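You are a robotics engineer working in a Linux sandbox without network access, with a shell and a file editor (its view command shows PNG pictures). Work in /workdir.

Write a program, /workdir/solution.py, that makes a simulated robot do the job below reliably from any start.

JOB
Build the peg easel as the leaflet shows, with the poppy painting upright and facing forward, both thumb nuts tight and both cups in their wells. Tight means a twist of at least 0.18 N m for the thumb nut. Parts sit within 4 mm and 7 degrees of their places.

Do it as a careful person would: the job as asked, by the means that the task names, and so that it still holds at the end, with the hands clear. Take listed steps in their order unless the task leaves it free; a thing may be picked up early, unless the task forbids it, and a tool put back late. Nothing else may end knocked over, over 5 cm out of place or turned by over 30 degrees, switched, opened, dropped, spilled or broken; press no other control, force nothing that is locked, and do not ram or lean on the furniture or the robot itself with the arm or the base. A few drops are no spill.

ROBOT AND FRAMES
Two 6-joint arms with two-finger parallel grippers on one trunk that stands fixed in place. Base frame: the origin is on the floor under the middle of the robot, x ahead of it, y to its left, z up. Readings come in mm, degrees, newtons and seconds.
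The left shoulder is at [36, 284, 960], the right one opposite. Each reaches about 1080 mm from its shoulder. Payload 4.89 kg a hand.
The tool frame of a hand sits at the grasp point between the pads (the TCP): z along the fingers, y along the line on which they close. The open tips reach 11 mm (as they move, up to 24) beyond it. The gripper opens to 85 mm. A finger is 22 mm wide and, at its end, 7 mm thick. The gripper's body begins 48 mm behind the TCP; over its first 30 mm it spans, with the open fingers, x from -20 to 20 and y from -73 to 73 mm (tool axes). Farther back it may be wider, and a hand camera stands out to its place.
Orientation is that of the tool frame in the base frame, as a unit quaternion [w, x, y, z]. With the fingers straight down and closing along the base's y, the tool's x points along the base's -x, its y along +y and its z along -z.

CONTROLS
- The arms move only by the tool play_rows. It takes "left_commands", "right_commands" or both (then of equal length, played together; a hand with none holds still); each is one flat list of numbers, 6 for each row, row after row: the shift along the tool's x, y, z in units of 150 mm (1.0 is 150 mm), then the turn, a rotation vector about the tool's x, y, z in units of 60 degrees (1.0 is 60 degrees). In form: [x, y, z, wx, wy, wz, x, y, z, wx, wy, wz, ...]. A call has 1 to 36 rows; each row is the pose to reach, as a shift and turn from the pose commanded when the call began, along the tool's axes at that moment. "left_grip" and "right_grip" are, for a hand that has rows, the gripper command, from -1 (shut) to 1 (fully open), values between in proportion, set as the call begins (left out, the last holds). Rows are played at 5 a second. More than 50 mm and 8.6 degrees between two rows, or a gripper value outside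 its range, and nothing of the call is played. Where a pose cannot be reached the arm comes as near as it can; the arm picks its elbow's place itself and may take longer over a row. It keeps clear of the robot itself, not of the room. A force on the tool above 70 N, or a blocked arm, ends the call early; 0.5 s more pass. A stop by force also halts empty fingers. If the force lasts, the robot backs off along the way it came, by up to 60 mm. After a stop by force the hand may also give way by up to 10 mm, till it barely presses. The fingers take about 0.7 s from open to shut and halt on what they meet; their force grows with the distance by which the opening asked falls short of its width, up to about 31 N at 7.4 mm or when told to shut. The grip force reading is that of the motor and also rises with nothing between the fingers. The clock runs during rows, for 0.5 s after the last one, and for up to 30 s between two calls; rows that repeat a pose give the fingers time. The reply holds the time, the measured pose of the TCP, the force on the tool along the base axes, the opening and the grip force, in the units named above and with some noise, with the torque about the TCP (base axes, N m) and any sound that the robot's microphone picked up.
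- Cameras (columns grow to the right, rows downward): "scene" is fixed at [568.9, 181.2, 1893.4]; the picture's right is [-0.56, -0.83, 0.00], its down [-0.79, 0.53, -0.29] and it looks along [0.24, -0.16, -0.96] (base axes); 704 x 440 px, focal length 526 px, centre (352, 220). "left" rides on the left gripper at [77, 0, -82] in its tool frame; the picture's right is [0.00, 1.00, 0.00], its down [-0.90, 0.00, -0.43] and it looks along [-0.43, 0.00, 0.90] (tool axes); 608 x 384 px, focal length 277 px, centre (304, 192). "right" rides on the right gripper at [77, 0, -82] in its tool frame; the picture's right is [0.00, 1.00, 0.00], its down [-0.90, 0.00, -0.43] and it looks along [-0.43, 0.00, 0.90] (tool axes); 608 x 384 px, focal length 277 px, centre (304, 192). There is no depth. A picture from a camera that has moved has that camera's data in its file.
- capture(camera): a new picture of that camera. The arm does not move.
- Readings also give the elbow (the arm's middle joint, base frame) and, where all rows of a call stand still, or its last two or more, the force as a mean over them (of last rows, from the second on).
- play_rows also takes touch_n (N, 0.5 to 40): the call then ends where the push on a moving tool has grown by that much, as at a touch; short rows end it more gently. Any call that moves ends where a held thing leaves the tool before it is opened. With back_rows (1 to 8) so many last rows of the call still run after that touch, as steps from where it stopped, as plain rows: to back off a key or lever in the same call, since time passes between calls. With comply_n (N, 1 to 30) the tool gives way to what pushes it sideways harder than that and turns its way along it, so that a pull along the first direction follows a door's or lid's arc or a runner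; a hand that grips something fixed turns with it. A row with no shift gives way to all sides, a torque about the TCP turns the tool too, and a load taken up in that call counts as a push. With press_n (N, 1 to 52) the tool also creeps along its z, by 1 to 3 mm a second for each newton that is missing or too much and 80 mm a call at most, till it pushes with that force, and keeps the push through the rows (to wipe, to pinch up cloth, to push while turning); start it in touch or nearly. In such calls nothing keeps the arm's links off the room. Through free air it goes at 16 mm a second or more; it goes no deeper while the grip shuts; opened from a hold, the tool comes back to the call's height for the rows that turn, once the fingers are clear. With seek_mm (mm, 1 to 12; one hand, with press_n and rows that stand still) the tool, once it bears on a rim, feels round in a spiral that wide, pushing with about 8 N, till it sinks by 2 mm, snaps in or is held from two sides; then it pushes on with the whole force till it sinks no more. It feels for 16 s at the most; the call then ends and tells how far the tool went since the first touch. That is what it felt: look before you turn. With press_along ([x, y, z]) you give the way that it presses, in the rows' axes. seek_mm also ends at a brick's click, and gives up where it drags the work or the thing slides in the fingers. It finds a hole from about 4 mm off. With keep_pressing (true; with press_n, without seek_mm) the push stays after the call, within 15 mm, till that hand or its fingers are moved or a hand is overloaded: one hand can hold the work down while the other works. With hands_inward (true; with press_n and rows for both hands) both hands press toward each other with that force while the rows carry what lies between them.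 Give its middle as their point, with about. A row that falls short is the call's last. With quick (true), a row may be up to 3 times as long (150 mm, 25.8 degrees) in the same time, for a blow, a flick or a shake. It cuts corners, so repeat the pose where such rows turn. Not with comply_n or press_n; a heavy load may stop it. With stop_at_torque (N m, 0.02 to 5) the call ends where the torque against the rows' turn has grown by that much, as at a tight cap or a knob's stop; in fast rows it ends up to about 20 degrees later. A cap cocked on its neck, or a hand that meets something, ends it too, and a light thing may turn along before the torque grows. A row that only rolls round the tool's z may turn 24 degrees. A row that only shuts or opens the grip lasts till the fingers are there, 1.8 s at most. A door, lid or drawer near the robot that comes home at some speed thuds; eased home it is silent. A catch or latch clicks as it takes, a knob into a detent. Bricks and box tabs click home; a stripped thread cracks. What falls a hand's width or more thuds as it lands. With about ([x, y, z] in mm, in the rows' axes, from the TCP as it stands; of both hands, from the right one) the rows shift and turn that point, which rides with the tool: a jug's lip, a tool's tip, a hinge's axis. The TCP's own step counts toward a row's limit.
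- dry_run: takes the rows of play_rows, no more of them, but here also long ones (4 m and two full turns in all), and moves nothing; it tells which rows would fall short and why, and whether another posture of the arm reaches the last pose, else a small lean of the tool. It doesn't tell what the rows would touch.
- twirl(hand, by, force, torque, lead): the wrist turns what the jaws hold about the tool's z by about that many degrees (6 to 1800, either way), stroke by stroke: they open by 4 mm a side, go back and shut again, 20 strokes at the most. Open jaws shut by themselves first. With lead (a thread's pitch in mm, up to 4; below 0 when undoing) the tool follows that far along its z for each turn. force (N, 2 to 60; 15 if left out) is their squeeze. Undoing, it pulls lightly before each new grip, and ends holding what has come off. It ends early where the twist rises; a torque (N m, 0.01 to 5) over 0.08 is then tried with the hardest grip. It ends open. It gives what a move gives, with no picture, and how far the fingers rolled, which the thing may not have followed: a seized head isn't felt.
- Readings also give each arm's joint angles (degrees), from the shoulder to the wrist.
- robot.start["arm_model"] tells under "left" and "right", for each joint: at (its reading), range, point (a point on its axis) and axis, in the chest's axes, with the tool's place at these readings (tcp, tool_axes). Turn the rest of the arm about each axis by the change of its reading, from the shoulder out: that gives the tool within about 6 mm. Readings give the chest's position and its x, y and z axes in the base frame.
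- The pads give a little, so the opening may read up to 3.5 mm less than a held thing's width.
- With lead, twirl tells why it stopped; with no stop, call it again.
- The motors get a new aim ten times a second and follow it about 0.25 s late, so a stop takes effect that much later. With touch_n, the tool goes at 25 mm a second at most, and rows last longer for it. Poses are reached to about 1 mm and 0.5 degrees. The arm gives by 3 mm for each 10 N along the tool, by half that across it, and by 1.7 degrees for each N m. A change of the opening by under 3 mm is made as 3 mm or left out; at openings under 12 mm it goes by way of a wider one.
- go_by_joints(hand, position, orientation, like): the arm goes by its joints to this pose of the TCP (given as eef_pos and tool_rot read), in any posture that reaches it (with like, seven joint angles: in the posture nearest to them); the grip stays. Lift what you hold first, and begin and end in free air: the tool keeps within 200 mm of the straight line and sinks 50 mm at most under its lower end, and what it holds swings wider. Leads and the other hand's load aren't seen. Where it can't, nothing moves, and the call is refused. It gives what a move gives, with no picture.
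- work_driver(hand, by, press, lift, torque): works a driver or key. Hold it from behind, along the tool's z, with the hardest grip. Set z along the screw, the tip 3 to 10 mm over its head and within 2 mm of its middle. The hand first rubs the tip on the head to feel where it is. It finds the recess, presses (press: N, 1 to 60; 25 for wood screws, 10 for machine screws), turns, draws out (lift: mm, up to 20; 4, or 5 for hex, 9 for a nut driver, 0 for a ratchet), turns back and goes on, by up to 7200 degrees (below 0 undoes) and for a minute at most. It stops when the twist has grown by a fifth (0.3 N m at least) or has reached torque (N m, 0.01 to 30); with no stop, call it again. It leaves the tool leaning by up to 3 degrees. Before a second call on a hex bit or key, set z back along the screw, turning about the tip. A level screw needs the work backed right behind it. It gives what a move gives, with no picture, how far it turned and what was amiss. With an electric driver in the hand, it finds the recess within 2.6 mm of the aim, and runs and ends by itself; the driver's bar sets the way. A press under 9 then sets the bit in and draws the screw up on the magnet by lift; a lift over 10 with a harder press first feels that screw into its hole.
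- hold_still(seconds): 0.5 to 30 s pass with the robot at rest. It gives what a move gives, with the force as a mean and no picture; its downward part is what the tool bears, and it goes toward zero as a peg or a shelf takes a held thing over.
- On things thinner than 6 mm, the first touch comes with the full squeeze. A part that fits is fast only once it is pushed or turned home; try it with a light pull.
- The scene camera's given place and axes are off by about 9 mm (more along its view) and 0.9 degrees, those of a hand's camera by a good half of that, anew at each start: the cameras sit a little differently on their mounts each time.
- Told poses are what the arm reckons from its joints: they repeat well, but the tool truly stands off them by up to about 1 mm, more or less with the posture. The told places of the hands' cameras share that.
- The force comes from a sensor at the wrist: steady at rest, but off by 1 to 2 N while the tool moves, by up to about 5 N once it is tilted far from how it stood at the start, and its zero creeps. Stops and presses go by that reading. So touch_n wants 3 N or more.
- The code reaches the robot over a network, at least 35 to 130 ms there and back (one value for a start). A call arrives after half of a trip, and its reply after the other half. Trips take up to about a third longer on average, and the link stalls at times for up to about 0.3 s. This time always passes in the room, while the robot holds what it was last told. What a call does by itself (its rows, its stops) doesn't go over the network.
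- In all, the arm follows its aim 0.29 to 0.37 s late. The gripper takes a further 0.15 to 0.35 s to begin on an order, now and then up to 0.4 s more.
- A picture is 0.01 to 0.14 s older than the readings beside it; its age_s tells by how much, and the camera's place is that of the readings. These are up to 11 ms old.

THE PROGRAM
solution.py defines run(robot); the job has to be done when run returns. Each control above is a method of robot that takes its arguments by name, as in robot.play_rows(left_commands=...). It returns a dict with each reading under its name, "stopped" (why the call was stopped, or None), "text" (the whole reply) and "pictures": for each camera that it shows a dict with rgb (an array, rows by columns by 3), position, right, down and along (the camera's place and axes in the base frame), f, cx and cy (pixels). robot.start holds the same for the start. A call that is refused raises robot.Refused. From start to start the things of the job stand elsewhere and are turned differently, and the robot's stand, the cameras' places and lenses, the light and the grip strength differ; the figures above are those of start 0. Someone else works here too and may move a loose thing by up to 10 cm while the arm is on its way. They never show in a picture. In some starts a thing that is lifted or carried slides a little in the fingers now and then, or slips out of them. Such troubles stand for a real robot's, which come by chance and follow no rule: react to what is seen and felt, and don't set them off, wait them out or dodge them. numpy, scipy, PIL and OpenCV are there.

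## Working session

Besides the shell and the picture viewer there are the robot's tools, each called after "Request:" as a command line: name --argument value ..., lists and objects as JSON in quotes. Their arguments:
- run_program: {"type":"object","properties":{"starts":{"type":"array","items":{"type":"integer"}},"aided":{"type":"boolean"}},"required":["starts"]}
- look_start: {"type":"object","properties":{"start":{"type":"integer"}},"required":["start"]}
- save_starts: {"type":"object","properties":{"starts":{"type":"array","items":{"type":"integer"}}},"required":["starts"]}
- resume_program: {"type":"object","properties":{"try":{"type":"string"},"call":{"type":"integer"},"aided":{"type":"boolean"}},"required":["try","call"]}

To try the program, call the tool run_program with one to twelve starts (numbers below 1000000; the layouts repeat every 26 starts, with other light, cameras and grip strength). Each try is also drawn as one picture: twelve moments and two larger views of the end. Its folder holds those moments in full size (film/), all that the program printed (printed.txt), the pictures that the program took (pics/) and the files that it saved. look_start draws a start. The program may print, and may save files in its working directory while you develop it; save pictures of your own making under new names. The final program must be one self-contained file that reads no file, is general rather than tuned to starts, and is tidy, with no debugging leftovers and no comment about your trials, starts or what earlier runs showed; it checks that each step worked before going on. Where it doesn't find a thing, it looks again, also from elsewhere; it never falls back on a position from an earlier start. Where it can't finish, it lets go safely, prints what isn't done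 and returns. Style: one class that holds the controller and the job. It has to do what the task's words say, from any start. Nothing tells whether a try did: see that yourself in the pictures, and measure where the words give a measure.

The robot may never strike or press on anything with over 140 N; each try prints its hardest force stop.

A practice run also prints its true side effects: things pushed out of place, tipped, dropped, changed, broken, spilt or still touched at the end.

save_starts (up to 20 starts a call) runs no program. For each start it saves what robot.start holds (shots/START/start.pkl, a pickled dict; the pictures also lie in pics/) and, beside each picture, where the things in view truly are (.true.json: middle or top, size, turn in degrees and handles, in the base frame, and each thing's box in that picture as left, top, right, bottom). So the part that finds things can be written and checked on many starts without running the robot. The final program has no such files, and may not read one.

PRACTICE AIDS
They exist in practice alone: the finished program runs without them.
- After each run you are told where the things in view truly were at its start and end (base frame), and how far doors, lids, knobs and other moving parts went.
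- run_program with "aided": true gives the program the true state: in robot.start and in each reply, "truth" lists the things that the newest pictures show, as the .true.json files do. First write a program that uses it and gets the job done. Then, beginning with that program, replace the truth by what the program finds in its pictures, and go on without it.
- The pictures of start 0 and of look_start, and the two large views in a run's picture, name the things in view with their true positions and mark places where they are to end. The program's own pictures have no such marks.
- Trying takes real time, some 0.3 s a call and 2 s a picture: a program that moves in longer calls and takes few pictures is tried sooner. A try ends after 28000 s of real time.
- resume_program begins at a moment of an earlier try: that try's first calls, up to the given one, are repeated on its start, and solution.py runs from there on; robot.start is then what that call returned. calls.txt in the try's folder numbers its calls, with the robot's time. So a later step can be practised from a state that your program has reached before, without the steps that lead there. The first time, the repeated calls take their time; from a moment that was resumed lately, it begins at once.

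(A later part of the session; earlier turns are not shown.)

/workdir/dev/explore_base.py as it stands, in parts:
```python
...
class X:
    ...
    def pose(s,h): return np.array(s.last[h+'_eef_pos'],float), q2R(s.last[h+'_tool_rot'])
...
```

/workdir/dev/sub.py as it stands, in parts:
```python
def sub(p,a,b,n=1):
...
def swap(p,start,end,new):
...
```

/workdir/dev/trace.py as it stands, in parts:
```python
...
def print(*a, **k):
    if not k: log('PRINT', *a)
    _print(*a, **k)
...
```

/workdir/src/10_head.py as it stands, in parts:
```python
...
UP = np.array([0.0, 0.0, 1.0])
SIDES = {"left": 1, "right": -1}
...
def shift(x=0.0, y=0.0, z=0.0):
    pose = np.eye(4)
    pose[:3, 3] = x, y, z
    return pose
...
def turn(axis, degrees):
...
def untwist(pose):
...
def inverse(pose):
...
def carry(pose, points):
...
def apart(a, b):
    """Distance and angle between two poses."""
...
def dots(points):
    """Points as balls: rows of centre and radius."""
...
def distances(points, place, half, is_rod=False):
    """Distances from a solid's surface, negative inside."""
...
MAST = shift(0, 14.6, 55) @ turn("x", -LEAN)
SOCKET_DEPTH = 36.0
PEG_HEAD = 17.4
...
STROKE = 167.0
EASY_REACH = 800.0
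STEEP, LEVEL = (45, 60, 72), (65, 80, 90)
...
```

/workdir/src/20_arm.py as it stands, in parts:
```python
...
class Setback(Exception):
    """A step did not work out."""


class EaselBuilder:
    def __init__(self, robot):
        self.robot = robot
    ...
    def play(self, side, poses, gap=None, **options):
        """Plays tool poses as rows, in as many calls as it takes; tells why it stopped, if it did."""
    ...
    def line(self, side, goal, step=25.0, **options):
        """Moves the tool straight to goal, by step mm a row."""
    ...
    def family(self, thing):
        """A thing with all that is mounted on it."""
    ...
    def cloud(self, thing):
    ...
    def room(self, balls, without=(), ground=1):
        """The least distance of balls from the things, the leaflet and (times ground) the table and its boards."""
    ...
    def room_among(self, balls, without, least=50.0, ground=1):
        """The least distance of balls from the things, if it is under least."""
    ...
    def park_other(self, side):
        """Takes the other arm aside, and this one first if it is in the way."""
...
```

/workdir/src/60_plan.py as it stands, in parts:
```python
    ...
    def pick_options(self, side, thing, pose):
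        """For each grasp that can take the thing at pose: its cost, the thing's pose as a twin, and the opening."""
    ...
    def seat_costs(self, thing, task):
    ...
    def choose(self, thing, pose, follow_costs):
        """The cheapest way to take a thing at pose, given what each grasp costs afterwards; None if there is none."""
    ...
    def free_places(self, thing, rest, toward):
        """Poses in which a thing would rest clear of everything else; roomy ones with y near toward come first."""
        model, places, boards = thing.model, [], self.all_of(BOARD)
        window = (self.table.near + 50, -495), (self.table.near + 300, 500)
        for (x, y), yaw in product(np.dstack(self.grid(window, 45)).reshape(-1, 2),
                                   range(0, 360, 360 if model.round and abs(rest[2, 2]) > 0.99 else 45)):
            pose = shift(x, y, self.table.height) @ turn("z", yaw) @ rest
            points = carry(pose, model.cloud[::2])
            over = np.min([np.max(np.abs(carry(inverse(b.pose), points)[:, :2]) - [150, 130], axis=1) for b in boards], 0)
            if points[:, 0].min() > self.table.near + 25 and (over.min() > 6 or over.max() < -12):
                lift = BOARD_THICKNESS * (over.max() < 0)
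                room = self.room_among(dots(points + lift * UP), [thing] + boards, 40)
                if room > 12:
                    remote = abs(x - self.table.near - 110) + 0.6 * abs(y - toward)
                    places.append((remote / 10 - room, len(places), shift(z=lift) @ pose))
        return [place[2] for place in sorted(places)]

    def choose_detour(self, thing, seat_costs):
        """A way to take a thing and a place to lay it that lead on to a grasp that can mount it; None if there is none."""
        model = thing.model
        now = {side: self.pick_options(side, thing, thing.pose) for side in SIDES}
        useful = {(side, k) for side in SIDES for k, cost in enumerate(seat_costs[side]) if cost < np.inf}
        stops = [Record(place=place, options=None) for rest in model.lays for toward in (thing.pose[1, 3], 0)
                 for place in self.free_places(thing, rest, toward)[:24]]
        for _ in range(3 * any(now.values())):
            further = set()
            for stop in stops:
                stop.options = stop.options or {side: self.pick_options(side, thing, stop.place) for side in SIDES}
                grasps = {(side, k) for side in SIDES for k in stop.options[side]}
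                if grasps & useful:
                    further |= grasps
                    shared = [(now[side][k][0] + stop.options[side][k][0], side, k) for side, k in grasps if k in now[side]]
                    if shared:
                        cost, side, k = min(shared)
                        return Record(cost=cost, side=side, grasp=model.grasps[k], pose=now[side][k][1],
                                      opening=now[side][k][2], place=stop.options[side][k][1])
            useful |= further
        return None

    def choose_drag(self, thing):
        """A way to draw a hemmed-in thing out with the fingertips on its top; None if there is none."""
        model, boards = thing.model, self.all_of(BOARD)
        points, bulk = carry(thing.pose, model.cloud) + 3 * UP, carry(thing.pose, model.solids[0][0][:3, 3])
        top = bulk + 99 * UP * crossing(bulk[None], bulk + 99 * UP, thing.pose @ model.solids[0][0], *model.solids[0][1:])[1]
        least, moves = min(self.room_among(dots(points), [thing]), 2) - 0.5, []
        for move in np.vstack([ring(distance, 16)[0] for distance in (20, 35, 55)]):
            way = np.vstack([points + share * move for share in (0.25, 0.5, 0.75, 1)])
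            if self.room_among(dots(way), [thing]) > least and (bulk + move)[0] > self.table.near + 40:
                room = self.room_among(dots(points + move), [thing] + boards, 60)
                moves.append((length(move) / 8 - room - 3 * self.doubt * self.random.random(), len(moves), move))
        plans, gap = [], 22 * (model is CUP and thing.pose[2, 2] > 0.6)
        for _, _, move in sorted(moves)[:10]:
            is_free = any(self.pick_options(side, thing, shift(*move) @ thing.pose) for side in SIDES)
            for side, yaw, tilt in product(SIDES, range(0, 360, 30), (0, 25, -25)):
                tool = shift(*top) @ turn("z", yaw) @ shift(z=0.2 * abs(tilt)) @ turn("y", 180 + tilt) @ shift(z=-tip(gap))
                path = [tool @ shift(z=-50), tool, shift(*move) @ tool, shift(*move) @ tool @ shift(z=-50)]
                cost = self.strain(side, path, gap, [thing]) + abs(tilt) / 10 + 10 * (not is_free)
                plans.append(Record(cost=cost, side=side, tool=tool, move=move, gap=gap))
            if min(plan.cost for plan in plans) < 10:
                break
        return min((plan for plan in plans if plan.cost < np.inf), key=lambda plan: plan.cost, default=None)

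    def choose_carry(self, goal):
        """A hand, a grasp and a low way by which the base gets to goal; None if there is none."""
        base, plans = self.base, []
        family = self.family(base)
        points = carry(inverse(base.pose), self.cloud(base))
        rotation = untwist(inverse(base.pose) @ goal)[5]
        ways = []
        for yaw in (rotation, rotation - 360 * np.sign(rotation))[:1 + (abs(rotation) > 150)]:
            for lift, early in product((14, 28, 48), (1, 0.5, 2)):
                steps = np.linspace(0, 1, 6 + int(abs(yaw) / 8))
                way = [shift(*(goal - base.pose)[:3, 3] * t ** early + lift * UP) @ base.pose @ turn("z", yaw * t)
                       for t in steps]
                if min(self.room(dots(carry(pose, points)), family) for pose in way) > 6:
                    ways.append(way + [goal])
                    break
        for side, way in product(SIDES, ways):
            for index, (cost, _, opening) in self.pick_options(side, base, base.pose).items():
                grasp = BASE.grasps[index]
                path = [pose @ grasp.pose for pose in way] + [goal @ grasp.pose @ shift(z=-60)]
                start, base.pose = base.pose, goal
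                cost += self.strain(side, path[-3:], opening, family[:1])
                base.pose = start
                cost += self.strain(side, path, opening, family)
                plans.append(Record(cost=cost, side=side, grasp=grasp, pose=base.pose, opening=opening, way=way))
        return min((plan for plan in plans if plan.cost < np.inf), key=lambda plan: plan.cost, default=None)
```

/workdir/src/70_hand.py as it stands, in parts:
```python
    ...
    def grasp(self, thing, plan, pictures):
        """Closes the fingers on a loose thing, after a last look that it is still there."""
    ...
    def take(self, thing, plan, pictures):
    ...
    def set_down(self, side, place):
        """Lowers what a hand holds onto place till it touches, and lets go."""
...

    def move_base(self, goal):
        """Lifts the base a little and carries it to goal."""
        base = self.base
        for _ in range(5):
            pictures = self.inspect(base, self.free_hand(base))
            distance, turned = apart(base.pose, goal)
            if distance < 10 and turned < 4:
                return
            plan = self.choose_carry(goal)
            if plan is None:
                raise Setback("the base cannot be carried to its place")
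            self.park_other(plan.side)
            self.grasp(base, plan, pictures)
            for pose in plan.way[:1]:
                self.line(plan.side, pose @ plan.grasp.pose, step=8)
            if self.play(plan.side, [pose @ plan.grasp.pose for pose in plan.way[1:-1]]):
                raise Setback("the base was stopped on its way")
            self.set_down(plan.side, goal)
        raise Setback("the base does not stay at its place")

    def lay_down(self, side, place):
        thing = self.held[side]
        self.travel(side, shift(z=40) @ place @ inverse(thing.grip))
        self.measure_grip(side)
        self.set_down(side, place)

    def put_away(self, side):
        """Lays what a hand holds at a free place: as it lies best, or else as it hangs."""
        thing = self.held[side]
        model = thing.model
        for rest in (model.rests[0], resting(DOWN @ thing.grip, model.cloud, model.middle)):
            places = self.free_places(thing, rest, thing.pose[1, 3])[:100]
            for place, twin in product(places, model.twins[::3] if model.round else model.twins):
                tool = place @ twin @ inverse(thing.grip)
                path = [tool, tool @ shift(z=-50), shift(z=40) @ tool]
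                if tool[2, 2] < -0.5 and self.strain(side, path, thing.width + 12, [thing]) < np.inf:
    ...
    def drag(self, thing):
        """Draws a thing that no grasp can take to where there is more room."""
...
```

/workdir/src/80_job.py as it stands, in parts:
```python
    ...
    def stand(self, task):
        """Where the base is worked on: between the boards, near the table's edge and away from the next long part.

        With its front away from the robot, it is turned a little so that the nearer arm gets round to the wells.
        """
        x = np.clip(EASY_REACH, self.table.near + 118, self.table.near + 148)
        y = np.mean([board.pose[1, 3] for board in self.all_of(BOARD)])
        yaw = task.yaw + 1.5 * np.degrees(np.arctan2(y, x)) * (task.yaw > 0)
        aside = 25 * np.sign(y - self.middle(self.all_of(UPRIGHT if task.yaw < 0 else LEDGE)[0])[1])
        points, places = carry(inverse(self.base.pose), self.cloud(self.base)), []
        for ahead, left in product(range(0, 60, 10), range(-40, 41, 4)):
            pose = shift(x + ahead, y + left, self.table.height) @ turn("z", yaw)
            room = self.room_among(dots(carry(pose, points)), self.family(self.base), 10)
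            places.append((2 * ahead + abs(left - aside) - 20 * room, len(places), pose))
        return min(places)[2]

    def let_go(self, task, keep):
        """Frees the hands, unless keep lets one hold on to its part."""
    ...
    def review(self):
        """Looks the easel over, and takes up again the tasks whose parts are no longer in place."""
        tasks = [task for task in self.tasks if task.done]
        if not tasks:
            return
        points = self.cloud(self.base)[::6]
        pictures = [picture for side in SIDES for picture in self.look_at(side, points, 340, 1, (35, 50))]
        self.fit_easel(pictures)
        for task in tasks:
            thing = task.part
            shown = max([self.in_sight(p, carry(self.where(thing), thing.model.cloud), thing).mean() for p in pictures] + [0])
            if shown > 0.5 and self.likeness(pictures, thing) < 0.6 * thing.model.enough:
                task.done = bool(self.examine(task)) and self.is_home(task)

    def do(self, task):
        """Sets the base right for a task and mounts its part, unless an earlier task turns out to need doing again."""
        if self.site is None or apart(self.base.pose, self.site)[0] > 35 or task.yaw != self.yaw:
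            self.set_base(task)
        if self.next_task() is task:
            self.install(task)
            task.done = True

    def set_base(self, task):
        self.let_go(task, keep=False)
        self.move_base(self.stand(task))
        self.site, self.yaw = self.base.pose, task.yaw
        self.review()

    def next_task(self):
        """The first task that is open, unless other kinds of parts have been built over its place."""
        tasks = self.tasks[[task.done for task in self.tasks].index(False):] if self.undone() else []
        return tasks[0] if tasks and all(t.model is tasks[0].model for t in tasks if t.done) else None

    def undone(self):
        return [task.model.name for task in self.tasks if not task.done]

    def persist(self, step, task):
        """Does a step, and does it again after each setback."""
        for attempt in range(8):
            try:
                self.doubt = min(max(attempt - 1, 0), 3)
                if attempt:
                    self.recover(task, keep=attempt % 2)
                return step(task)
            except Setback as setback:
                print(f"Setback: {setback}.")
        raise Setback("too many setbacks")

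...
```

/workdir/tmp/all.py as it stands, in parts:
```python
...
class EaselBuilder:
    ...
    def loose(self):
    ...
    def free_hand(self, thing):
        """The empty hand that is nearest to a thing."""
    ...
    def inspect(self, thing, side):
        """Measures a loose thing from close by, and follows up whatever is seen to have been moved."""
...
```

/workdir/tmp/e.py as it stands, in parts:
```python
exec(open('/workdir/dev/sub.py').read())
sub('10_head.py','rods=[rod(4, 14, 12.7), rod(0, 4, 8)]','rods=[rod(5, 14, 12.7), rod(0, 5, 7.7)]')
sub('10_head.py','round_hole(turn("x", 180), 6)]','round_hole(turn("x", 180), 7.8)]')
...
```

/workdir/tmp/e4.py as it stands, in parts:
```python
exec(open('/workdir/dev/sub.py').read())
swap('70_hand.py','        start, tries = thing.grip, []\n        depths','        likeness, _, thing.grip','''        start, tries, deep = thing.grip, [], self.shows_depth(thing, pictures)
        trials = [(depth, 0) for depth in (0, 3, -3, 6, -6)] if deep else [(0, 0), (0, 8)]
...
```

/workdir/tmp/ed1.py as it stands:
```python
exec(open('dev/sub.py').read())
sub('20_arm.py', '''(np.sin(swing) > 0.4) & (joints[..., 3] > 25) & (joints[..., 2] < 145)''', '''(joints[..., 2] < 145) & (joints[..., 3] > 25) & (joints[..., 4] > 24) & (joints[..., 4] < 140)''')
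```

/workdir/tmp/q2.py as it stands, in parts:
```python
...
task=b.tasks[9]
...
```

```bash
cd /workdir; awk -F'[][]' '$2>=200 && $2<=250' runs/035_start45/log.txt | cut -c1-170 | grep -v pegs | head -40; echo; awk -F'[][]' '$2>=585 && $2<=612' runs/035_start41/log.txt | cut -c1-170 | grep -v pegs;  echo; awk -F'[][]' '$2>=455 && $2<=478' runs/035_start35/log.txt | cut -c1-170 | grep -v pegs; echo;  awk -F'[][]' '$2>=425 && $2<=446' runs/035_start41/log.txt | cut -c1-170 | grep -v pegs
```

```text
[203]   fit base [0.5  4.65 0.17 0.55 0.1  0.92] part [ 0.08 -0.74  1.47 -0.37 -0.   -0.14] like [0.87 0.4  0.53 0.5 ] tops [-2.  -3.9 -0.1] [-3.2 -4.  -0.1]
[203] EXAMINED peg like 0.66 height -0.8 miss [2.1] lean 3.8 HOME
[203]     TRUE easel peg [819.0, -103.0, 815.0] -91.0 81 on mast [60.6 -4.  55.2]
[203]     TRUE easel peg [951.0, 374.0, 754.0] -13.0 90 on mast [-413.3  148.4   24.1]
[203] === install peg t 400.1 real 595
[212] inspect left peg [952.45 374.37 754.16] yaw 57.3 tilt 90.9 like 0.83 3
[212] grasp left peg cost 15.9 open 22 tip [-4.09  0.    3.5 ] z [-0.98  0.   -0.17] x [-0.17  0.    0.98] 
[216]   last look peg [0.8  0.73 0.79 0.74] points 39
[218]     l  {'touch_n': 6} pos [948.2 358.1 801.9] F [-2.2 -1.   1.7] T [ 0.03 -0.07 -0.03] gap 22.4 stopped in row 3 (left hand): TOUCH 
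[219] SETBACK in grasp : the fingers met something on their way to the peg
[219] PRINT Setback: the fingers met something on their way to the peg.
[227] inspect right base [802.95 -42.61 769.78] yaw -88.5 tilt 0.4 like 0.94 2
[227] === install peg t 455.5 real 646
[235] inspect left peg [952.28 374.34 754.29] yaw 76.8 tilt 89.3 like 0.83 3
[235] grasp left peg cost 15.3 open 22 tip [-4.09  0.    3.5 ] z [-0.98  0.   -0.17] x [-0.17  0.    0.98] 
[239]   last look peg [0.83 0.74 0.79 0.74] points 40
[241]     l  {'touch_n': 6} pos [948.8 359.  801.8] F [-1.1 -1.1  0.9] T [0.09 0.02 0.  ] gap 22.4 stopped in row 3 (left hand): TOUCH 
[242] SETBACK in grasp : the fingers met something on their way to the peg
[242] PRINT Setback: the fingers met something on their way to the peg.
[249] inspect right base [802.98 -42.53 769.56] yaw -88.5 tilt 0.3 like 0.94 2
[249] === install peg t 506.9 real 696

[585] inspect right base [ 758.   -118.76  769.34] yaw 75.7 tilt 0.2 like 0.91 2
[585] FIND AGAIN nut [733.11 127.98 747.  ] yaw 0.0 tilt 0.0
[593]   found nut [735.05 139.22 752.48] yaw 0.0 tilt 3.0
[593] === install nut t 1156.6 real 1374
[599] inspect left nut [735.64 139.65 753.27] yaw -179.8 tilt 178.1 like 0.85 3
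[599] grasp left nut cost 4.7 open 40 tip [-3.  0.  4.] z [-0.71  0.    0.71] x [-0.71  0.   -0.71] DETOUR
[602]   last look nut [0.85 0.83 0.79 0.76] points 78
[604]     l  {'touch_n': 6} pos [744.2 151.1 773.7] F [-1.1 -0.6  1.4] T [ 0.14 -0.19  0.15] gap 40.3  
[605]     l  {'left_grip': -1.0} pos [745.3 152.5 776.5] F [0.9 2.  7.3] T [ 0.1  -0.13  0.08] gap 0.0  
[605]   SHORT left [742.27 151.25 773.25] (np.float64(4.6122779093789505), np.float64(0.33447746368508524))
[606]   SHORT left [742.27 151.25 773.25] (np.float64(4.619133859630293), np.float64(0.28063003740221965))
[607]   SHORT left [762.44 183.19 812.11] (np.float64(3.465590148944076), np.float64(0.11244459447187954))
[607] SETBACK in grasp : the fingers missed the nut
[607] PRINT Setback: the fingers missed the nut.

[462]   fit base [-0.18  1.92  0.46 -0.06 -0.03  0.24] part [-0.9   1.03 -0.66  0.41  0.06 -0.01] like [0.91 0.63 0.78 0.81] tops [ 0.1 -0.8 -0.3] [ 0.6 -1.1  0.1]
[462] EXAMINED painting like 0.87 height -0.7 miss [1.4 1.4] lean 0.4 HOME
[462]     TRUE poppy field painting [737.0, -59.0, 908.0] 82.0 12 on mast [ -0.9 -17.9 147.8]
[462] === install holder t 947.7 real 1170
[468] inspect right holder [ 836.04 -342.11  757.6 ] yaw -0.6 tilt 0.1 like 0.96 2
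[468] grasp right holder cost 1.2 open 68 tip [0. 0. 3.] z [ 0.  0. -1.] x [-1.  0. -0.] 
[472]   last look holder [0.98 0.93 0.81] points 186
[474]     r  {'touch_n': 6} pos [ 835.8 -342.2  769.2] F [ 0.9 -1.5  0.2] T [0.25 0.15 0.  ] gap 67.9  
[475]     r  {'right_grip': -1.0} pos [ 835.7 -342.3  769.2] F [ 0.6 -0.4  0.6] T [0.1  0.05 0.01] gap 53.8  
[476]     r  {} pos [ 835.9 -342.2  809.6] F [ 0.3 -1.4 -0.6] T [0.23 0.08 0.  ] gap 36.7 stopped in row 4 (right hand): the held thing left the tool 
[476] SETBACK in check_hold : the holder has left the fingers
[476] PRINT Setback: the holder has left the fingers.

[430]   fit base [-0.67  0.04 -0.48  0.03  0.09 -0.12] part [-0.11  0.01 -0.13 -0.14  0.02  0.75] like [0.68 0.85 0.65 0.74] tops [-0.6 -1.   0.3] [ 0.  -0.5 -0.3]
[430] EXAMINED painting like 0.72 height -0.1 miss [0.8 0.8] lean 0.1 HOME
[430]     TRUE poppy field painting [737.0, -113.0, 908.0] 76.0 12 on mast [  0.9 -16.8 148.5]
[430] === install holder t 851.6 real 1083
[436] inspect right holder [ 874.22 -401.03  757.69] yaw -3.4 tilt 0.1 like 0.96 2
[436] grasp right holder cost 1.2 open 68 tip [0. 0. 3.] z [ 0.  0. -1.] x [-1.  0. -0.] 
[440]   last look holder [0.97 0.92 0.97] points 188
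[442]     r  {'touch_n': 6} pos [ 874.4 -401.3  769.8] F [-1.5 -1.   0.2] T [ 0.14 -0.19  0.04] gap 68.5  
[443]     r  {'right_grip': -1.0} pos [ 874.4 -401.4  770.1] F [-1.4 -0.4  0. ] T [ 0.05 -0.22  0.05] gap 53.9  
[444]     r  {} pos [ 874.6 -401.5  809.4] F [-1.4 -1.1 -0.3] T [ 0.13 -0.18  0.01] gap 43.1 stopped in row 4 (right hand): the held thing left the tool 
[444] SETBACK in check_hold : the holder has left the fingers
[444] PRINT Setback: the holder has left the fingers.
```

```bash
cd /workdir; cp -r src tmp/src_bak2; cat dev/sub.py; cat src/40_find.py src/30_see.py
```

```text
def sub(p,a,b,n=1):
    p='/workdir/src/'+p; s=open(p).read(); assert a in s,(p,a); open(p,'w').write(s.replace(a,b) if n==0 else s.replace(a,b,n))
def swap(p,start,end,new):
    p='/workdir/src/'+p; s=open(p).read(); a=s.index(start); b=s.index(end,a+1) if end else len(s); open(p,'w').write(s[:a]+new+s[b:])
    # ------------------------------------------------------------ finding things

    def new_thing(self, model, pose):
        return Record(model=model, pose=pose, grip=None, seat=None)

    def all_of(self, model):
        return [thing for thing in self.things if thing.model is model]

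    def is_held(self, thing):
        return any(thing is held for held in self.held.values())

    def middle(self, thing):
        return carry(self.where(thing), thing.model.middle)

    def from_above(self, picture, name, grid, height):
        """A layer of a picture as seen from straight above at this height, and how well it is seen."""
        lens = self.lens(picture)
        points = np.dstack([*grid, np.full(grid[0].shape, height)])
        pixels, depth = project(picture, lens, points)
        size = np.array(picture.rgb.shape[1::-1])
        u, v = np.int32(np.clip(pixels, 0, size - 1)).transpose(2, 0, 1)
        known = (depth > 30) & ((pixels > 2) & (pixels < size - 3)).all(-1) & (self.layer(picture, "fingers")[v, u] == 0)
        if name == "metal":
            known &= self.layer(picture, "backdrop")[v, u] == 0
        weight = known * np.clip((lens[2, 3] - height) / length(points - lens[:3, 3]) - 0.45, 0, 0.4)
        return sample(cv2.GaussianBlur(self.layer(picture, name), (0, 0), 0.8), pixels), np.float32(weight)

    def grid(self, window, cell):
        (x0, y0), (x1, y1) = window
        return np.meshgrid(np.arange(x0, x1, cell), np.arange(y0, y1, cell), indexing="ij")

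    def slopes_from_above(self, pictures, colour, grid, height):
        """The mean direction of the edges at a height; doubled angles for colours of no fixed contrast."""
        total, weights = 0, 0.15
        for picture in pictures:
            image, weight = self.from_above(picture, colour, grid, height)
            slope = np.gradient(cv2.GaussianBlur(image, (0, 0), 0.7))
            slope = slope[0] + 1j * slope[1]
            slope /= np.abs(slope) + 10
            total = total + (slope ** 2 if colour == "canvas" else -slope) * weight
            weights = weights + weight
        return np.complex64(total / weights)

    def outline_guesses(self, model, rest, pictures, window, count):
        """Poses at which a model's outline from above suits the pictures."""
        cell = 3.0
        pad = int(model.radius / cell) + 3
        grid = self.grid(np.array(window) + [[-pad * cell], [pad * cell]], cell)
        points, _, out, kinds = outline(model, carry(inverse(rest), [0, 0, 9000]), 1e5)
        points, out = carry(rest, points), unit(out @ rest[:3, :3].T * [1, 1, 0])
        keep = (kinds > 0) & (length(out) > 0.5) & (points[:, 2] > 3)
        keep &= (kinds == 2) | (np.arange(len(kinds)) % 3 == 0)
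        spots, normals = (a[keep, 0] + 1j * a[keep, 1] for a in (points, out))
        floor = self.table.height + (0 if model is BASE or model is BOARD else 4)
        levels = floor + 8 * np.round(points[keep, 2] / 8 + 0.01)
        slopes = {level: self.slopes_from_above(pictures, model.colour, grid, level) for level in set(levels)}
        rows, columns = np.array(grid[0].shape) - 2 * pad
        power = 2 if model.colour == "canvas" else 1
        found = []
        for yaw in range(0, 360, 3):
            rotation = np.exp(1j * np.radians(yaw))
            score = np.zeros((rows, columns), np.complex64)
            for spot, normal, level in zip(spots * rotation / cell, (normals * rotation) ** -power, levels):
                i, j = round(spot.real) + pad, round(spot.imag) + pad
                score += slopes[level][i:i + rows, j:j + columns] * np.complex64(normal)
            score = np.ascontiguousarray(score.real)
            cells = np.argwhere(score >= cv2.dilate(score, np.ones((7, 7), np.uint8)))
            for i, j in cells[np.argsort(-score[tuple(cells.T)])[:4 * count]]:
                found.append((score[i, j], grid[0][i + pad, j + pad], grid[1][i + pad, j + pad], yaw))
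        chosen = []
        for _, x, y, yaw in sorted(found, reverse=True)[:60 * count]:
            pose = shift(x, y, floor) @ turn("z", yaw) @ rest
            same = [c for c in chosen if length(carry(c, model.middle) - carry(pose, model.middle)) < 15]
            if len(chosen) < count and len(same) < 3 and all(apart(pose, c)[1] > 50 for c in same):
                if not self.crowded(self.new_thing(model, pose)):
                    chosen.append(pose)
        return chosen

    def rays(self, pictures, thing):
        """Sight lines through a thing and its surroundings, with how much of the thing's colour each one shows."""
        model = thing.model
        disc = np.indices((27, 27, 1)).reshape(3, -1).T / 13 - [1, 1, 0]
        disc = disc[length(disc) <= 1] * (model.radius + 5)
        rows = [np.zeros((0, 8))]
        for view, picture in enumerate(pictures):
            lens, pose = self.lens(picture), self.pose_in(picture, thing)
            middle = carry(pose, model.middle)
            points = carry(frame(middle, middle - lens[:3, 3], lens[:3, 1]), disc)
            points = points[self.in_sight(picture, points, thing, border=1)]
            if model is CUP and len(points):
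                points = points[sample(self.layer(picture, "backdrop"), project(picture, lens, points[None])[0])[0] < 0.5]
            if len(points) > 40 and length(middle - lens[:3, 3]) < 460:
                tints = sample(self.layer(picture, model.colour), project(picture, lens, points[None])[0])[0]
                since = self.where(thing) @ inverse(pose)
                rows.append(np.c_[carry(since, points), np.tile(np.r_[carry(since, lens[:3, 3]), view], (len(points), 1)),
                                  np.clip(tints, 0, 1)])
        rows = np.vstack(rows)
        return Record(points=rows[:, :3], eyes=rows[:, 3:6], views=rows[:, 6], tints=rows[:, 7])

    def covered(self, rays, model, pose):
        """Which sight lines would show the colour of a model at pose."""
        back = inverse(pose)
        ends, eyes = carry(back, 2 * rays.points - rays.eyes), carry(back, rays.eyes)
        if model is CUP:
            return gleaming(ends, eyes, back[:3, 2])
        return np.any([hidden(ends, eyes, place, half + 0.5, True) for place, half in model.rods], axis=0)

    def overlap(self, rays, model, pose):
        """How well the silhouettes of a model at pose and its colour cover each other, from 0 to 1."""
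        covered = self.covered(rays, model, pose)
        return covered @ rays.tints / (np.maximum(covered, rays.tints).sum() + 10)

    def centred(self, rays, model, pose):
        """The pose shifted so that the model's silhouettes are centred on the patches of its colour."""
        covered, stiffness, pull = self.covered(rays, model, pose), np.eye(3), np.zeros(3)
        for view in np.unique(rays.views):
            seen, meant = rays.tints * (rays.views == view), covered * (rays.views == view)
            if min(seen.sum(), meant.sum()) > 5:
                sight = unit(seen @ (rays.points - rays.eyes))
                across = seen.sum() * (np.eye(3) - np.outer(sight, sight))
                stiffness += across
                pull += across @ ((seen / seen.sum() - meant / meant.sum()) @ rays.points)
        return shift(*np.linalg.solve(stiffness, pull)) @ pose

    def spots(self, colour, pictures, window, count):
        """Points at which the pictures agree on a patch of a colour; on the easel they may lie at any height."""
        grid = self.grid(window, 3.0)
        on_easel = length(np.dstack(grid) - self.base.pose[:2, 3]) < 140
        tallest = self.cloud(self.base)[:, 2].max() + 20 if on_easel.any() else 0
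        heights, votes = np.arange(self.table.height + 12, max(tallest, self.table.height + 60), 21), []
        for level, height in enumerate(heights):
            views = [self.from_above(picture, colour, grid, height) for picture in pictures]
            vote = sum(image * weight for image, weight in views) / (0.2 + sum(weight for _, weight in views))
            votes.append(blobs(cv2.GaussianBlur(vote, (0, 0), 1.8), 10) * (on_easel | (level < 3)))
        score = np.max(votes, axis=0)
        cells = np.argwhere((score >= cv2.dilate(score, np.ones((15, 15), np.uint8))) & (score > 0.05))
        return [np.array([grid[0][i, j], grid[1][i, j], heights[np.argmax([vote[i, j] for vote in votes])]])
                for i, j in cells[np.argsort(-score[tuple(cells.T)])[:count]]]

    def spot_guesses(self, model, pictures, window, count):
        """Poses at which a small coloured part covers spots of its colour."""
        axes = [turn("z", a) @ turn("y", b) for b, step in ((0, 360), (180, 360), (90, 20), (45, 30), (135, 45))
                for a in range(0, 360, step)]
        into, out, poses = shift(*model.middle), shift(*-model.middle), []
        for spot in self.spots(model.colour, pictures, window, count):
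            start = shift(*spot) @ shift(z=-13 * (model is CUP)) @ out
            for _ in range(3):
                rays = self.rays(pictures, self.new_thing(model, start))
                start = self.centred(rays, model, start)
            tries = [self.centred(rays, model, self.centred(rays, model, start @ into @ axis @ out)) for axis in axes]
            poses += [pose for pose in tries[:1] if self.overlap(rays, model, pose) > 0.5]
            for pose in sorted(tries, key=lambda pose: -self.overlap(rays, model, pose))[:4 + 4 * (model is CUP)]:
                best = self.overlap(rays, model, pose)
                for size in np.linspace(1, 0.2, 60 if best > 0.3 else 0):
                    other = pose @ into @ twist(self.random.normal(size=6) * size * [1, 1, 1, 8, 8, 0]) @ out
                    share = self.overlap(rays, model, other)
                    if share > best:
                        best, pose = share, other
                if best > 0.3:
                    poses.append(pose)
        return poses

    def crowded(self, thing):
        """Whether a thing would lie inside another one."""
        model = thing.model
        points, bulk = carry(thing.pose, 0.8 * model.cloud + 0.2 * model.middle), model.solids[0][0][:3, 3]
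        others = [t for t in self.things if t is not thing and (t.model is BOARD) == (model is BOARD)
                  and {t.model.name, model.name} != {PEG.name, BLOCK.name}]
        if any(t.model is model and length(carry(self.where(t), bulk) - carry(thing.pose, bulk)) < 13 for t in others):
            return True
        depth = np.min([distances(points, self.where(t) @ place, half, is_rod)
                        for t in others for place, half, is_rod in t.model.solids] + [np.ones(len(points))], axis=0)
        return (depth < 0).mean() > 0.3 or depth.min() < -6

    def colours_at(self, pictures, thing, points):
        """The colours of those points of a thing that the pictures show."""
        colours = [np.zeros((0, 3))]
        for picture in pictures:
            pose, lens = self.pose_in(picture, thing), self.lens(picture)
            world = carry(pose, points)
            seen = self.in_sight(picture, world, thing)
            seen &= ~np.any([hidden(points, carry(inverse(pose), lens[:3, 3]), *s) for s in thing.model.solids], axis=0)
            if seen.any():
                colours.append(sample(self.layer(picture, "colours"), project(picture, lens, world[None, seen])[0])[0])
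        return np.vstack(colours)

    def likeness(self, pictures, thing):
        """How well the pictures bear out a thing's pose, from 0 to 1, by its edges and its colours."""
        model = thing.model
        share = self.agreement(pictures, thing)[0]
        if model is PAINTING:
            front, back = (self.colours_at(pictures, thing, np.array(list(product(range(-75, 76, 15), [y], (22, 32)))))
                           @ [0, 1, -1.35] > 0 for y in (-8, 8))
            return share * (0.5 + front.sum() + (~back).sum()) / (1 + len(front) + len(back))
        if model.round and not (model is CUP and self.is_held(thing)):
            pose = self.where(thing)
            overturned = model is CUP and pose[2, 2] < -0.6
            return 0.4 * share + 0.6 * self.overlap(self.rays(pictures, thing), model, pose) - 0.04 * overturned
        return share

    def settle(self, pictures, thing, rough=False):
        """Fits the pose of a thing that rests somewhere, and tells its likeness."""
        lean = 20 if thing.model.round else 0.05 if thing.model is BASE or thing.model is BOARD else 3
        rise, before = 0.5 if thing.model is BASE or thing.model is BOARD else 4, self.where(thing)
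        self.fit(pictures, [self.freedom(thing, [6, 6, rise, lean, lean, max(lean, 4)])],
                 (5, 4, 3, 2, 1.5) if rough else (3, 2, 1.5), slack=5 if rough else 0)
        if thing.model.round and thing.seat is None:
            thing.pose = frame(thing.pose[:3, 3], thing.pose[:3, 2], before[:3, 1])
        return self.likeness(pictures, thing)

    def unstick(self, pictures, thing, likeness):
        """Fits a thing again in case it has caught on the wrong edges: turned over if its ends look alike, and
        from poses nearby if it just falls short."""
        model, start, starts = thing.model, thing.pose, []
        if model is CUP or model is NUT:
            starts += [start @ shift(z=2 * model.middle[2] + extra) @ DOWN for extra in (0, 5)[:1 + (model is NUT)]]
        if 0.7 * model.enough < likeness < model.enough + 0.05:
            starts += [shift(*hop) @ start for hop in ring(5, 6)[0]]
        tries = [(likeness, 0, start)]
        for thing.pose in starts:
            tries.append((self.settle(pictures, thing), -len(tries), thing.pose))
        likeness, _, thing.pose = max(tries)
        return likeness

    def search(self, model, pictures, window, rests, count=5):
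        """Candidates for things of a model, with their likeness, the best first."""
        if model.round:
            poses = self.spot_guesses(model, pictures, window, count)
        else:
            poses = [pose for rest in rests for pose in self.outline_guesses(model, rest, pictures, window, count)]
        things = [self.new_thing(model, pose) for pose in poses]
        found = sorted(((self.settle(pictures, thing, rough=not model.round), thing) for thing in things), key=lambda f: -f[0])
        found = [(self.unstick(pictures, thing, likeness) if rank < 3 or model.round and likeness > model.enough else likeness,
                  thing) for rank, (likeness, thing) in enumerate(found)]
        return sorted((f for f in found if self.is_on_table(f[1])), key=lambda f: -f[0])

    def is_on_table(self, thing):
        lowest = carry(thing.pose, thing.model.cloud)[:, 2].min()
        return lowest > self.table.height - 4 and self.middle(thing)[0] > (self.table.near or 0) - 2
    # ------------------------------------------------------------ pictures and edge fitting

    def capture(self, side):
        """A picture of a hand's camera; the hand's aim is set to where the camera's place says it is."""
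        shot = self.call("capture", camera=side)["pictures"][side]
        told, other = frame(shot["position"], shot["along"], shot["down"]), OTHER[side]
        self.aim[side] = told @ inverse(LENS)
        return Record(side=side, rgb=np.asarray(shot["rgb"]), f=shot["f"], gap=self.gap(side), layers={},
                      centre=np.array([shot["cx"], shot["cy"]]) - 0.5, told=told, error=EYE, tools=dict(self.aim),
                      other=self.body(other, self.aim[other], self.gap(other)))

    def lens(self, picture):
        return picture.told @ self.mount[picture.side] @ picture.error

    def layer(self, picture, name):
        """A picture prepared for one purpose: how much it shows of some colour, or a mask of the fingers or of the
        backdrop (the floor and wide grey faces, against which a cup's colour tells nothing)."""
        if name not in picture.layers:
            if name == "fingers":
                mask = finger_mask(picture.gap, LENS @ self.mount[picture.side], picture)
                image = cv2.dilate(mask, np.ones((7, 7), np.uint8))
            elif name == "backdrop":
                lens, pixels = self.lens(picture), np.dstack(np.indices(picture.rgb.shape[:2])[::-1])
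                sights = np.dstack([(pixels - picture.centre) / picture.f, np.ones(pixels.shape[:2])]) @ lens[:3, :3].T
                ahead = lens[0, 3] + sights[..., 0] * (lens[2, 3] - self.table.height) / np.maximum(-sights[..., 2], 0.01)
                grey = np.uint8(self.layer(picture, "metal") > 0.4)
                wide = cv2.morphologyEx(grey, cv2.MORPH_OPEN, np.ones((61, 61), np.uint8))
                image = np.float32(cv2.dilate(wide | (ahead < (self.table.near or 0)), np.ones((5, 5), np.uint8)))
            else:
                image = cv2.GaussianBlur(np.float32(picture.rgb), (0, 0), 0.7)
                r, g, b = cv2.split(image + 4)
                if name == "red":
                    image = np.clip(13 * (r - 2 * g + b) / (r + g + b) - 0.75, 0, 1)
                elif name == "brass":
                    glare = (g > 0.955 * r) & (r > 0.93 * g) & (g > 190) & (b < 0.9 * g)
                    image = np.maximum(np.clip(10 * (g - b) / (g + b) - 2.2, 0, 1) * (r > 0.9 * g), glare)
                elif name in ("wood", "board"):
                    image = r + g - 1.6 * b
                elif name == "metal":
                    r, g, b = cv2.split(np.log(cv2.GaussianBlur(image, (0, 0), 1.0) + 8))
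                    pink, warm = (r + b) / 2 - g, r - b
                    table = min(np.percentile(np.r_[0, pink[(warm < 0.15) & (g > 4.6)]], 25), -0.04)
                    image = np.float32(np.clip(60 * (pink - table - 0.022), 0, 1) * np.clip(12 * (0.24 - warm), 0, 1))
                elif name == "rim":
                    image = np.maximum(b - cv2.GaussianBlur(b, (0, 0), 1.6), 0)
                elif name == "canvas":
                    image = b
            picture.layers[name] = image
        return picture.layers[name]

    def pose_in(self, picture, thing):
        for side, held in self.held.items():
            if held is thing:
                return picture.tools[side] @ thing.grip
        return self.where(thing)

    def unblocked(self, eye, points, balls, poses):
        """Which points can be seen from eye past an arm's balls and past things, given as pairs of model and pose."""
        rays = points - eye
        balls = balls[(balls[:, 3] > 3) & (length(balls[:, :3] - eye) - balls[:, 3] < length(rays).max(initial=0))]
        along = np.clip(rays @ (balls[:, :3] - eye).T / (rays ** 2).sum(1)[:, None], 0, 1)
        free = (length(eye + along[..., None] * rays[:, None] - balls[:, :3]) > balls[:, 3] + 1).all(1)
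        for model, pose in poses:
            middle = carry(pose, model.middle) - eye
            along = np.clip(rays @ middle / (rays ** 2).sum(1), 0, 1)
            if model is not BOARD and (length(along[:, None] * rays - middle) < model.radius).any():
                for place, half, is_rod in model.solids:
                    free &= ~hidden(points, eye, pose @ place, half, is_rod)
        return free

    def in_sight(self, picture, points, without=None, border=4):
        """Which points the picture shows, hidden neither by an arm nor by a thing other than without."""
        lens = self.lens(picture)
        pixels, depth = project(picture, lens, points)
        size = np.array(picture.rgb.shape[1::-1])
        seen = (depth > 25) & (depth < 650) & ((pixels > border) & (pixels < size - 1 - border)).all(-1)
        u, v = np.int32(np.clip(pixels, 0, size - 1) + 0.5).T
        seen &= self.layer(picture, "fingers")[v, u] == 0
        if seen.any():
            poses = [(t.model, self.pose_in(picture, t)) for t in self.things if t is not without]
            seen[seen] = self.unblocked(lens[:3, 3], points[seen], picture.other, poses)
        return seen

    def match(self, picture, thing, reach, slack=0):
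        """The edges of the picture within reach pixels of a thing's outline, shifted as a whole by up to slack."""
        pose, lens, model = self.pose_in(picture, thing), self.lens(picture), thing.model
        points, tangents, out, kinds = outline(model, carry(inverse(pose), lens[:3, 3]), picture.f)
        world = carry(pose, points)
        is_floor = (kinds == 0) & (model is CUP and 2 in kinds)
        seen = self.in_sight(picture, world + 20 * is_floor[:, None] * unit(lens[:3, 3] - world), thing)
        if seen.sum() < 5:
            return None
        points, world, kinds = points[seen], world[seen], kinds[seen]
        pixels = project(picture, lens, world)[0]
        along = unit(project(picture, lens, carry(pose, points + tangents[seen]))[0] - pixels)
        normals = along[:, ::-1] * [1, -1]
        outward = project(picture, lens, carry(pose, points + out[seen]))[0] - pixels
        normals *= np.where((outward * normals).sum(1) < 0, -1, 1)[:, None]
        steps = np.arange(-reach - slack - 2, reach + slack + 2.1, 0.5)
        spots = pixels[:, None] + steps[:, None] * normals[:, None]

        def slope(name):
            profile = sum(sample(self.layer(picture, name), spots + k * along[:, None]) for k in (-0.8, 0.8))
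            return (profile[:, :-2] - profile[:, 2:]) / 2

        colours = slope("colours")
        strength = length(colours)
        if model.colour == "wood":
            strength *= np.where((colours @ [1, 1, -1.6] < 0) & (kinds[:, None] > 0), 0.4, 1)
        elif model.colour in ("red", "brass"):
            tinted = np.clip(cv2.blur(slope(model.colour), (7, 1)) * 8, 0.3, 2)
            strength *= np.choose(kinds[:, None], [1, tinted, colours.sum(2) > 0])
        shiny = model is CUP and pose[2, 2] > 0.6 and 2 in kinds
        if shiny:
            strength = np.where(kinds[:, None] == 2, 2 * sample(self.layer(picture, "rim"), spots)[:, 1:-1], strength)
        steps, rows = steps[1:-1], np.arange(len(points))
        centres = np.zeros(len(points))
        if slack:
            shifts = np.indices((2 * slack + 1,) * 2).reshape(2, -1).T - slack
            shifts = shifts[length(shifts) <= slack]
            soft = cv2.blur(np.float32(strength / (strength + 20)), (5, 1))
            votes = soft[rows, np.int32(np.round((shifts @ normals.T - steps[0]) * 2))].mean(1)
            centres = normals @ shifts[np.argmax(votes * (1 - 0.1 * length(shifts) / slack))]
        inner = strength[:, 1:-1]
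        peaks = (inner >= strength[:, :-2]) & (inner > strength[:, 2:])
        best = 1 + np.argmax(peaks * inner * np.exp(-((steps[1:-1] - centres[:, None]) / reach) ** 2), axis=1)
        before, top, after = (strength[rows, best + k] for k in (-1, 0, 1))
        offsets = steps[best] + np.clip(0.25 * (after - before) / np.maximum(2 * top - before - after, 1e-3), -1, 1)
        found = peaks[rows, best - 1] & (top > 6) & (np.abs(offsets - centres) < reach + 0.5)
        worth = np.choose(kinds, [0.4, 0.1, 1.0] if shiny else [0.4, 0.5, 0.7] if model is CUP else [0.5, 1.0, 2.5])
        raised = (world[:, 2] > self.table.height + BOARD_THICKNESS + 3) | (model is BOARD)
        return Record(picture=picture, thing=thing, points=points, normals=normals, offsets=offsets,
                      pixels=pixels + offsets[:, None] * normals, weights=found * np.minimum(top / 18, 1),
                      worth=worth * np.where(raised, 1, 0.3))

    def unknown(self, owner, key, spread, pivot=EYE):
        """An unknown of a fit: the pose owner[key] may be off by about spread (mm, degrees) in the axes of pivot."""
        return Record(owner=owner, key=key, spread=np.array(spread, float), pivot=pivot, start=owner[key],
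                      x=np.zeros(6), thing=None)

    def freedom(self, thing, spread, pivot=None):
        """The unknown for a thing's grip, seat or pose, as it is held, mounted or loose."""
        if self.is_held(thing):
            key, middle = "grip", shift(z=12)
        elif thing.seat is not None:
            key, middle = "seat", thing.seat
        else:
            key, middle = "pose", shift(*carry(thing.pose, thing.model.middle))
        unknown = self.unknown(vars(thing), key, spread, middle if pivot is None else pivot)
        unknown.thing = thing
        return unknown

    def residuals(self, match, unknowns):
        """Pixel errors of matched edges and their slopes over the unknowns."""
        picture, thing = match.picture, match.thing
        pose, lens = self.pose_in(picture, thing), self.lens(picture)
        world = carry(pose, match.points)
        pixels, depth = project(picture, lens, world)
        errors = ((pixels - match.pixels) * match.normals).sum(1)
        inward = -((pixels - picture.centre) * match.normals).sum(1)
        push = np.c_[match.normals * picture.f, inward] / depth[:, None] @ lens[:3, :3].T
        slopes = np.zeros((len(errors), 6 * len(unknowns)))
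        for k, unknown in enumerate(unknowns):
            if unknown.owner is vars(picture) or unknown.key == picture.side:
                sign, pivot = -1, lens
            elif unknown.thing is thing:
                sign, pivot = 1, pose @ inverse(getattr(thing, unknown.key)) @ unknown.pivot @ shift(*unknown.x[:3])
            elif unknown.thing is not None and unknown.thing.model is BASE and thing.seat is not None:
                sign, pivot = 1, unknown.pivot @ shift(*unknown.x[:3])
            else:
                continue
            lever = np.radians(np.cross(world - pivot[:3, 3], push))
            slopes[:, 6 * k:6 * k + 6] = sign * np.c_[push @ pivot[:3, :3], lever @ pivot[:3, :3]]
        return errors, slopes

    def fit(self, pictures, unknowns, reaches=(5, 3, 2, 1.5), slack=0, also=()):
        """Adjusts the unknowns till the outlines of their things (and of also) lie on the pictures' edges."""
        things = [u.thing for u in unknowns if u.thing] + list(also)
        prior = np.concatenate([0.5 / u.spread for u in unknowns]) ** 2
        for stage, reach in enumerate(reaches):
            matches = [self.match(p, t, reach, 0 if stage else slack) for p in pictures for t in things]
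            matches = [m for m in matches if m]
            if not matches:
                break
            trust = np.concatenate([m.weights for m in matches])
            for scale in (2 + slack * (not stage), 0.6, 0.35, 0.35):
                errors, slopes = (np.concatenate(p) for p in zip(*(self.residuals(m, unknowns) for m in matches)))
                weighted = slopes.T * trust / (1 + (errors / (scale * reach)) ** 2) ** 2
                x = np.concatenate([u.x for u in unknowns])
                x -= np.linalg.solve(weighted @ slopes + np.diag(prior), weighted @ errors + prior * x)
                for unknown, part in zip(unknowns, x.reshape(-1, 6)):
                    unknown.x = part
                    step = unknown.pivot @ twist(part) @ inverse(unknown.pivot)
                    unknown.owner[unknown.key] = step @ unknown.start if unknown.thing else unknown.start @ step
        for side, thing in self.held.items():
            if thing:
                thing.pose = self.aim[side] @ thing.grip

    def agreement(self, pictures, thing, tolerance=1.0):
        """The share of a thing's outline that lies on edges of the pictures, and how many points tell."""
        hits, total = 0.0, 0.0
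        for match in filter(None, (self.match(picture, thing, 2.5) for picture in pictures)):
            hits += (match.worth * match.weights * np.exp(-(match.offsets / (1.3 * tolerance)) ** 4)).sum()
            total += match.worth.sum()
        return hits / (total + 3), total
```

```bash
cd /workdir; export OMP_NUM_THREADS=1 OPENBLAS_NUM_THREADS=1; cat > tmp/e1.py <<'E'
exec(open('/workdir/dev/sub.py').read())
sub('10_head.py','EASY_REACH = 800.0','EASY_REACH, FULL_REACH = 800.0, 830.0')
sub('80_job.py','product(range(0, 60, 10), range(-40, 41, 4))','product(np.arange(0, max(FULL_REACH - x, 1), 10), range(-40, 41, 4))')
swap('80_job.py','    def set_base(self, task):','    def next_task','''    def set_base(self, task):
        """Brings the base to its stand, laying aside what is in its way."""
        self.let_go(task, keep=False)
        self.yaw = None
        for _ in range(4):
            self.site = self.stand(task)
            if self.move_base(self.site):
                self.site, self.yaw = self.base.pose, task.yaw
                return self.review()
            self.make_room()
        raise Setback("the base cannot be carried to its place")

''')
sub('80_job.py','if self.site is None or apart(self.base.pose, self.site)[0] > 35 or task.yaw != self.yaw:','if task.yaw != self.yaw or apart(self.base.pose, self.site)[0] > 35:')
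swap('70_hand.py','    def move_base(self, goal):','    def lay_down','''    def move_base(self, goal):
        """Lifts the base a little and carries it to goal, in two goes if it is far; tells whether there was a way."""
        base = self.base
        for _ in range(6):
            pictures = self.inspect(base, self.free_hand(base))
            distance, turned = apart(base.pose, goal)
            if distance < 10 and turned < 4:
                return True
            if self.room_among(self.base_at(goal), self.family(base)) < 2:
                return False
            stops = [goal] + [goal @ turn("z", yaw) for yaw in (90, -90, 180) if distance > 15]
            plan = next(filter(None, map(self.choose_carry, stops)), None)
            if plan is None:
                return False
            self.park_other(plan.side)
            self.grasp(base, plan, pictures)
            self.line(plan.side, plan.way[0] @ plan.grasp.pose, step=8)
            if self.play(plan.side, [pose @ plan.grasp.pose for pose in plan.way[1:-1]]):
                raise Setback("the base was stopped on its way")
            self.set_down(plan.side, plan.way[-1])
        raise Setback("the base does not stay at its place")

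    def make_room(self):
        """Lays the loose thing elsewhere that is nearest to the base or to its site."""
        balls = np.vstack([self.base_at(self.base.pose), self.base_at(self.site)])
        thing = min((t for t in self.loose() if t is not self.base),
                    key=lambda t: self.room_among(balls, [other for other in self.things if other is not t], 500))
        pictures = self.inspect(thing, self.free_hand(thing))
        plan = self.choose(thing, thing.pose, {side: [0] * len(thing.model.grasps) for side in SIDES})
        if plan is None:
            return self.drag(thing)
        self.take(thing, plan, pictures)
        self.put_away(plan.side)

''')
sub('70_hand.py','< 0.6 * thing.model.enough:\n            raise Setback(f"the {thing.model.name} is no longer','< (0.85 - 0.1 * self.doubt) * thing.model.enough:\n            raise Setback(f"the {thing.model.name} is no longer')
sub('60_plan.py','''    def choose_carry(self, goal):''','''    def base_at(self, pose):
        """Points of the base, and of what is built on it, if it stood at pose."""
        return dots(carry(pose @ inverse(self.base.pose), self.cloud(self.base)))

    def choose_carry(self, goal):''')
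swap('60_plan.py','        points = carry(inverse(base.pose), self.cloud(base))\n        rotation','        for side, way in product(SIDES, ways)','''        rotation = untwist(inverse(base.pose) @ goal)[5]
        ways = []
        for yaw in (rotation, rotation - 360 * np.sign(rotation))[:1 + (abs(rotation) > 150)]:
            for lift, early in product((14, 28, 48), (1, 0.5, 2)):
                steps = np.linspace(0, 1, 6 + int(abs(yaw) / 8))
                way = [shift(*(goal - base.pose)[:3, 3] * t ** early + lift * UP) @ base.pose @ turn("z", yaw * t)
                       for t in steps]
                if min(self.room(self.base_at(pose), family) for pose in way) > 6:
                    ways += [way + [goal]] * int(self.room_among(self.base_at(goal), family) > 1)
                    break
''')
sub('80_job.py','''        points, places = carry(inverse(self.base.pose), self.cloud(self.base)), []
''','''        places = []
''')
sub('80_job.py','self.room_among(dots(carry(pose, points)), self.family(self.base), 10)','self.room_among(self.base_at(pose), self.family(self.base), 10)')
sub('60_plan.py','''                room = self.room_among(dots(points + lift * UP), [thing] + boards, 40)
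''','''                room = min(self.room_among(dots(points + lift * UP), [thing] + boards, 40),
                           distances(points, self.site, FOOTPRINT).min())
''')
sub('10_head.py','SOCKET_DEPTH = 36.0','FOOTPRINT = np.array([110.0, 103.0, 300.0])\nSOCKET_DEPTH = 36.0')
swap('60_plan.py','    def choose_detour','    def choose_drag','''    def choose_detour(self, thing, seat_costs):
        """The cheapest way to take a thing and lay it anew that leads on to a grasp that can mount it, or None."""
        def options(pose):
            return {(side, k): option for side in SIDES for k, option in self.pick_options(side, thing, pose).items()}

        now, places = options(thing.pose), {}
        later = {(side, k): cost for side in SIDES for k, cost in enumerate(seat_costs[side])}
        stops = [options(place) for rest in thing.model.lays for toward in (thing.pose[1, 3], 0) if now
                 for place in self.free_places(thing, rest, toward)[:24]]
        for stop in 3 * stops:
            onward = min((cost + later[key] for key, (cost, _, _) in stop.items()), default=np.inf) + 5
            for key, (cost, place, _) in stop.items():
                if cost + onward < later[key]:
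                    later[key], places[key] = cost + onward, place
        plans = [Record(cost=cost + later[side, k], side=side, grasp=thing.model.grasps[k], pose=pose, opening=opening,
                        place=places[side, k]) for (side, k), (cost, pose, opening) in now.items() if (side, k) in places]
        return min(plans, key=lambda plan: plan.cost, default=None)

''')
sub('80_job.py','''            except Setback as setback:
                print(f"Setback: {setback}.")''','''            except TROUBLES as trouble:
                print(f"Setback: {trouble}.")''')
sub('80_job.py','''            except Setback as setback:
                print(f"Cannot go on: {setback}.")''','''            except TROUBLES as trouble:
                print(f"Cannot go on: {trouble}.")''')
sub('20_arm.py','''    """A step did not work out."""
''','''    """A step did not work out."""


TROUBLES = Setback, ArithmeticError, LookupError, ValueError, cv2.error
''')
E
python3 tmp/e1.py; grep -n "Setback\|TROUBLES" dev/trace.py dev/fake.py; cat dev/fake1.sh; time python3 tmp/q2.py
```

```text
dev/trace.py:32:        except Setback as e:
#!/bin/bash
cd /workdir; export OMP_NUM_THREADS=1 OPENBLAS_NUM_THREADS=1
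for s in "$@"; do python3 dev/fake.py $s > tmp/fake_$s.txt 2>&1; done
[[ -0.    -0.     1.   748.06]
 [  0.    -1.     0.   405.  ]
 [  1.     0.     0.   752.27]
 [  0.     0.     0.     1.  ]] [755.06 405.   752.27]
{'left': array([1.5, 1.5, inf, inf, inf, inf, inf, inf, inf, inf, inf, inf, inf, inf]), 'right': array([1.6, 1.6, inf, inf, inf, inf, inf, inf, inf, inf, inf, inf, inf, inf])}
{'left': {2: np.float64(5.2), 3: np.float64(2.9), 11: np.float64(3.4), 12: np.float64(4.8), 13: np.float64(2.5)}, 'right': {}}
namespace(cost=np.float64(12.542488476394013), side='left', grasp=namespace(pose=array([[ 0.57,  0.  , -0.82, 16.31],
       [ 0.  , -1.  ,  0.  ,  0.  ],
       [-0.82, -0.  , -0.57, 25.02],
       [ 0.  ,  0.  ,  0.  ,  1.  ]]), width=26, cost=1), pose=array([[ -0.  ,  -0.  ,   1.  , 748.06],
       [  0.  ,  -1.  ,   0.  , 405.  ],
       [  1.  ,   0.  ,   0.  , 752.27],
       [  0.  ,   0.  ,   0.  ,   1.  ]]), opening=40, place=array([[ -0.97,   0.26,   0.  , 710.06],
       [ -0.26,  -0.97,   0.  , 450.  ],
       [  0.  ,   0.  ,   1.  , 740.  ],
       [  0.  ,   0.  ,   0.  ,   1.  ]]))
{'left': {0: np.float64(0.4), 1: np.float64(0.4), 6: np.float64(1.7), 7: np.float64(1.6), 8: np.float64(2.2), 9: np.float64(2.0), 10: np.float64(2.5), 11: np.float64(2.3)}, 'right': {}}
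8 [-0.71 -0.   -0.71] reach [-99. -99. -99. -99.] [ -8.  78.  18.  52.  95. 175.]
9 [-0.71 -0.   -0.71] reach [  8. -99. -99.   4.] [-8. 86.  0. 41. 95. -5.]
10 [-0.57 -0.   -0.82] reach [-99. -99. -99. -99.] [ -8.  65.  42.  73.  95. 173.]
11 [-0.57 -0.   -0.82] (np.float64(10.0), 'parts board', 0, array([-11., -27.,  22.]), np.float64(0.0))
real	0m31.948s
user	0m31.854s
sys	0m0.068s
```

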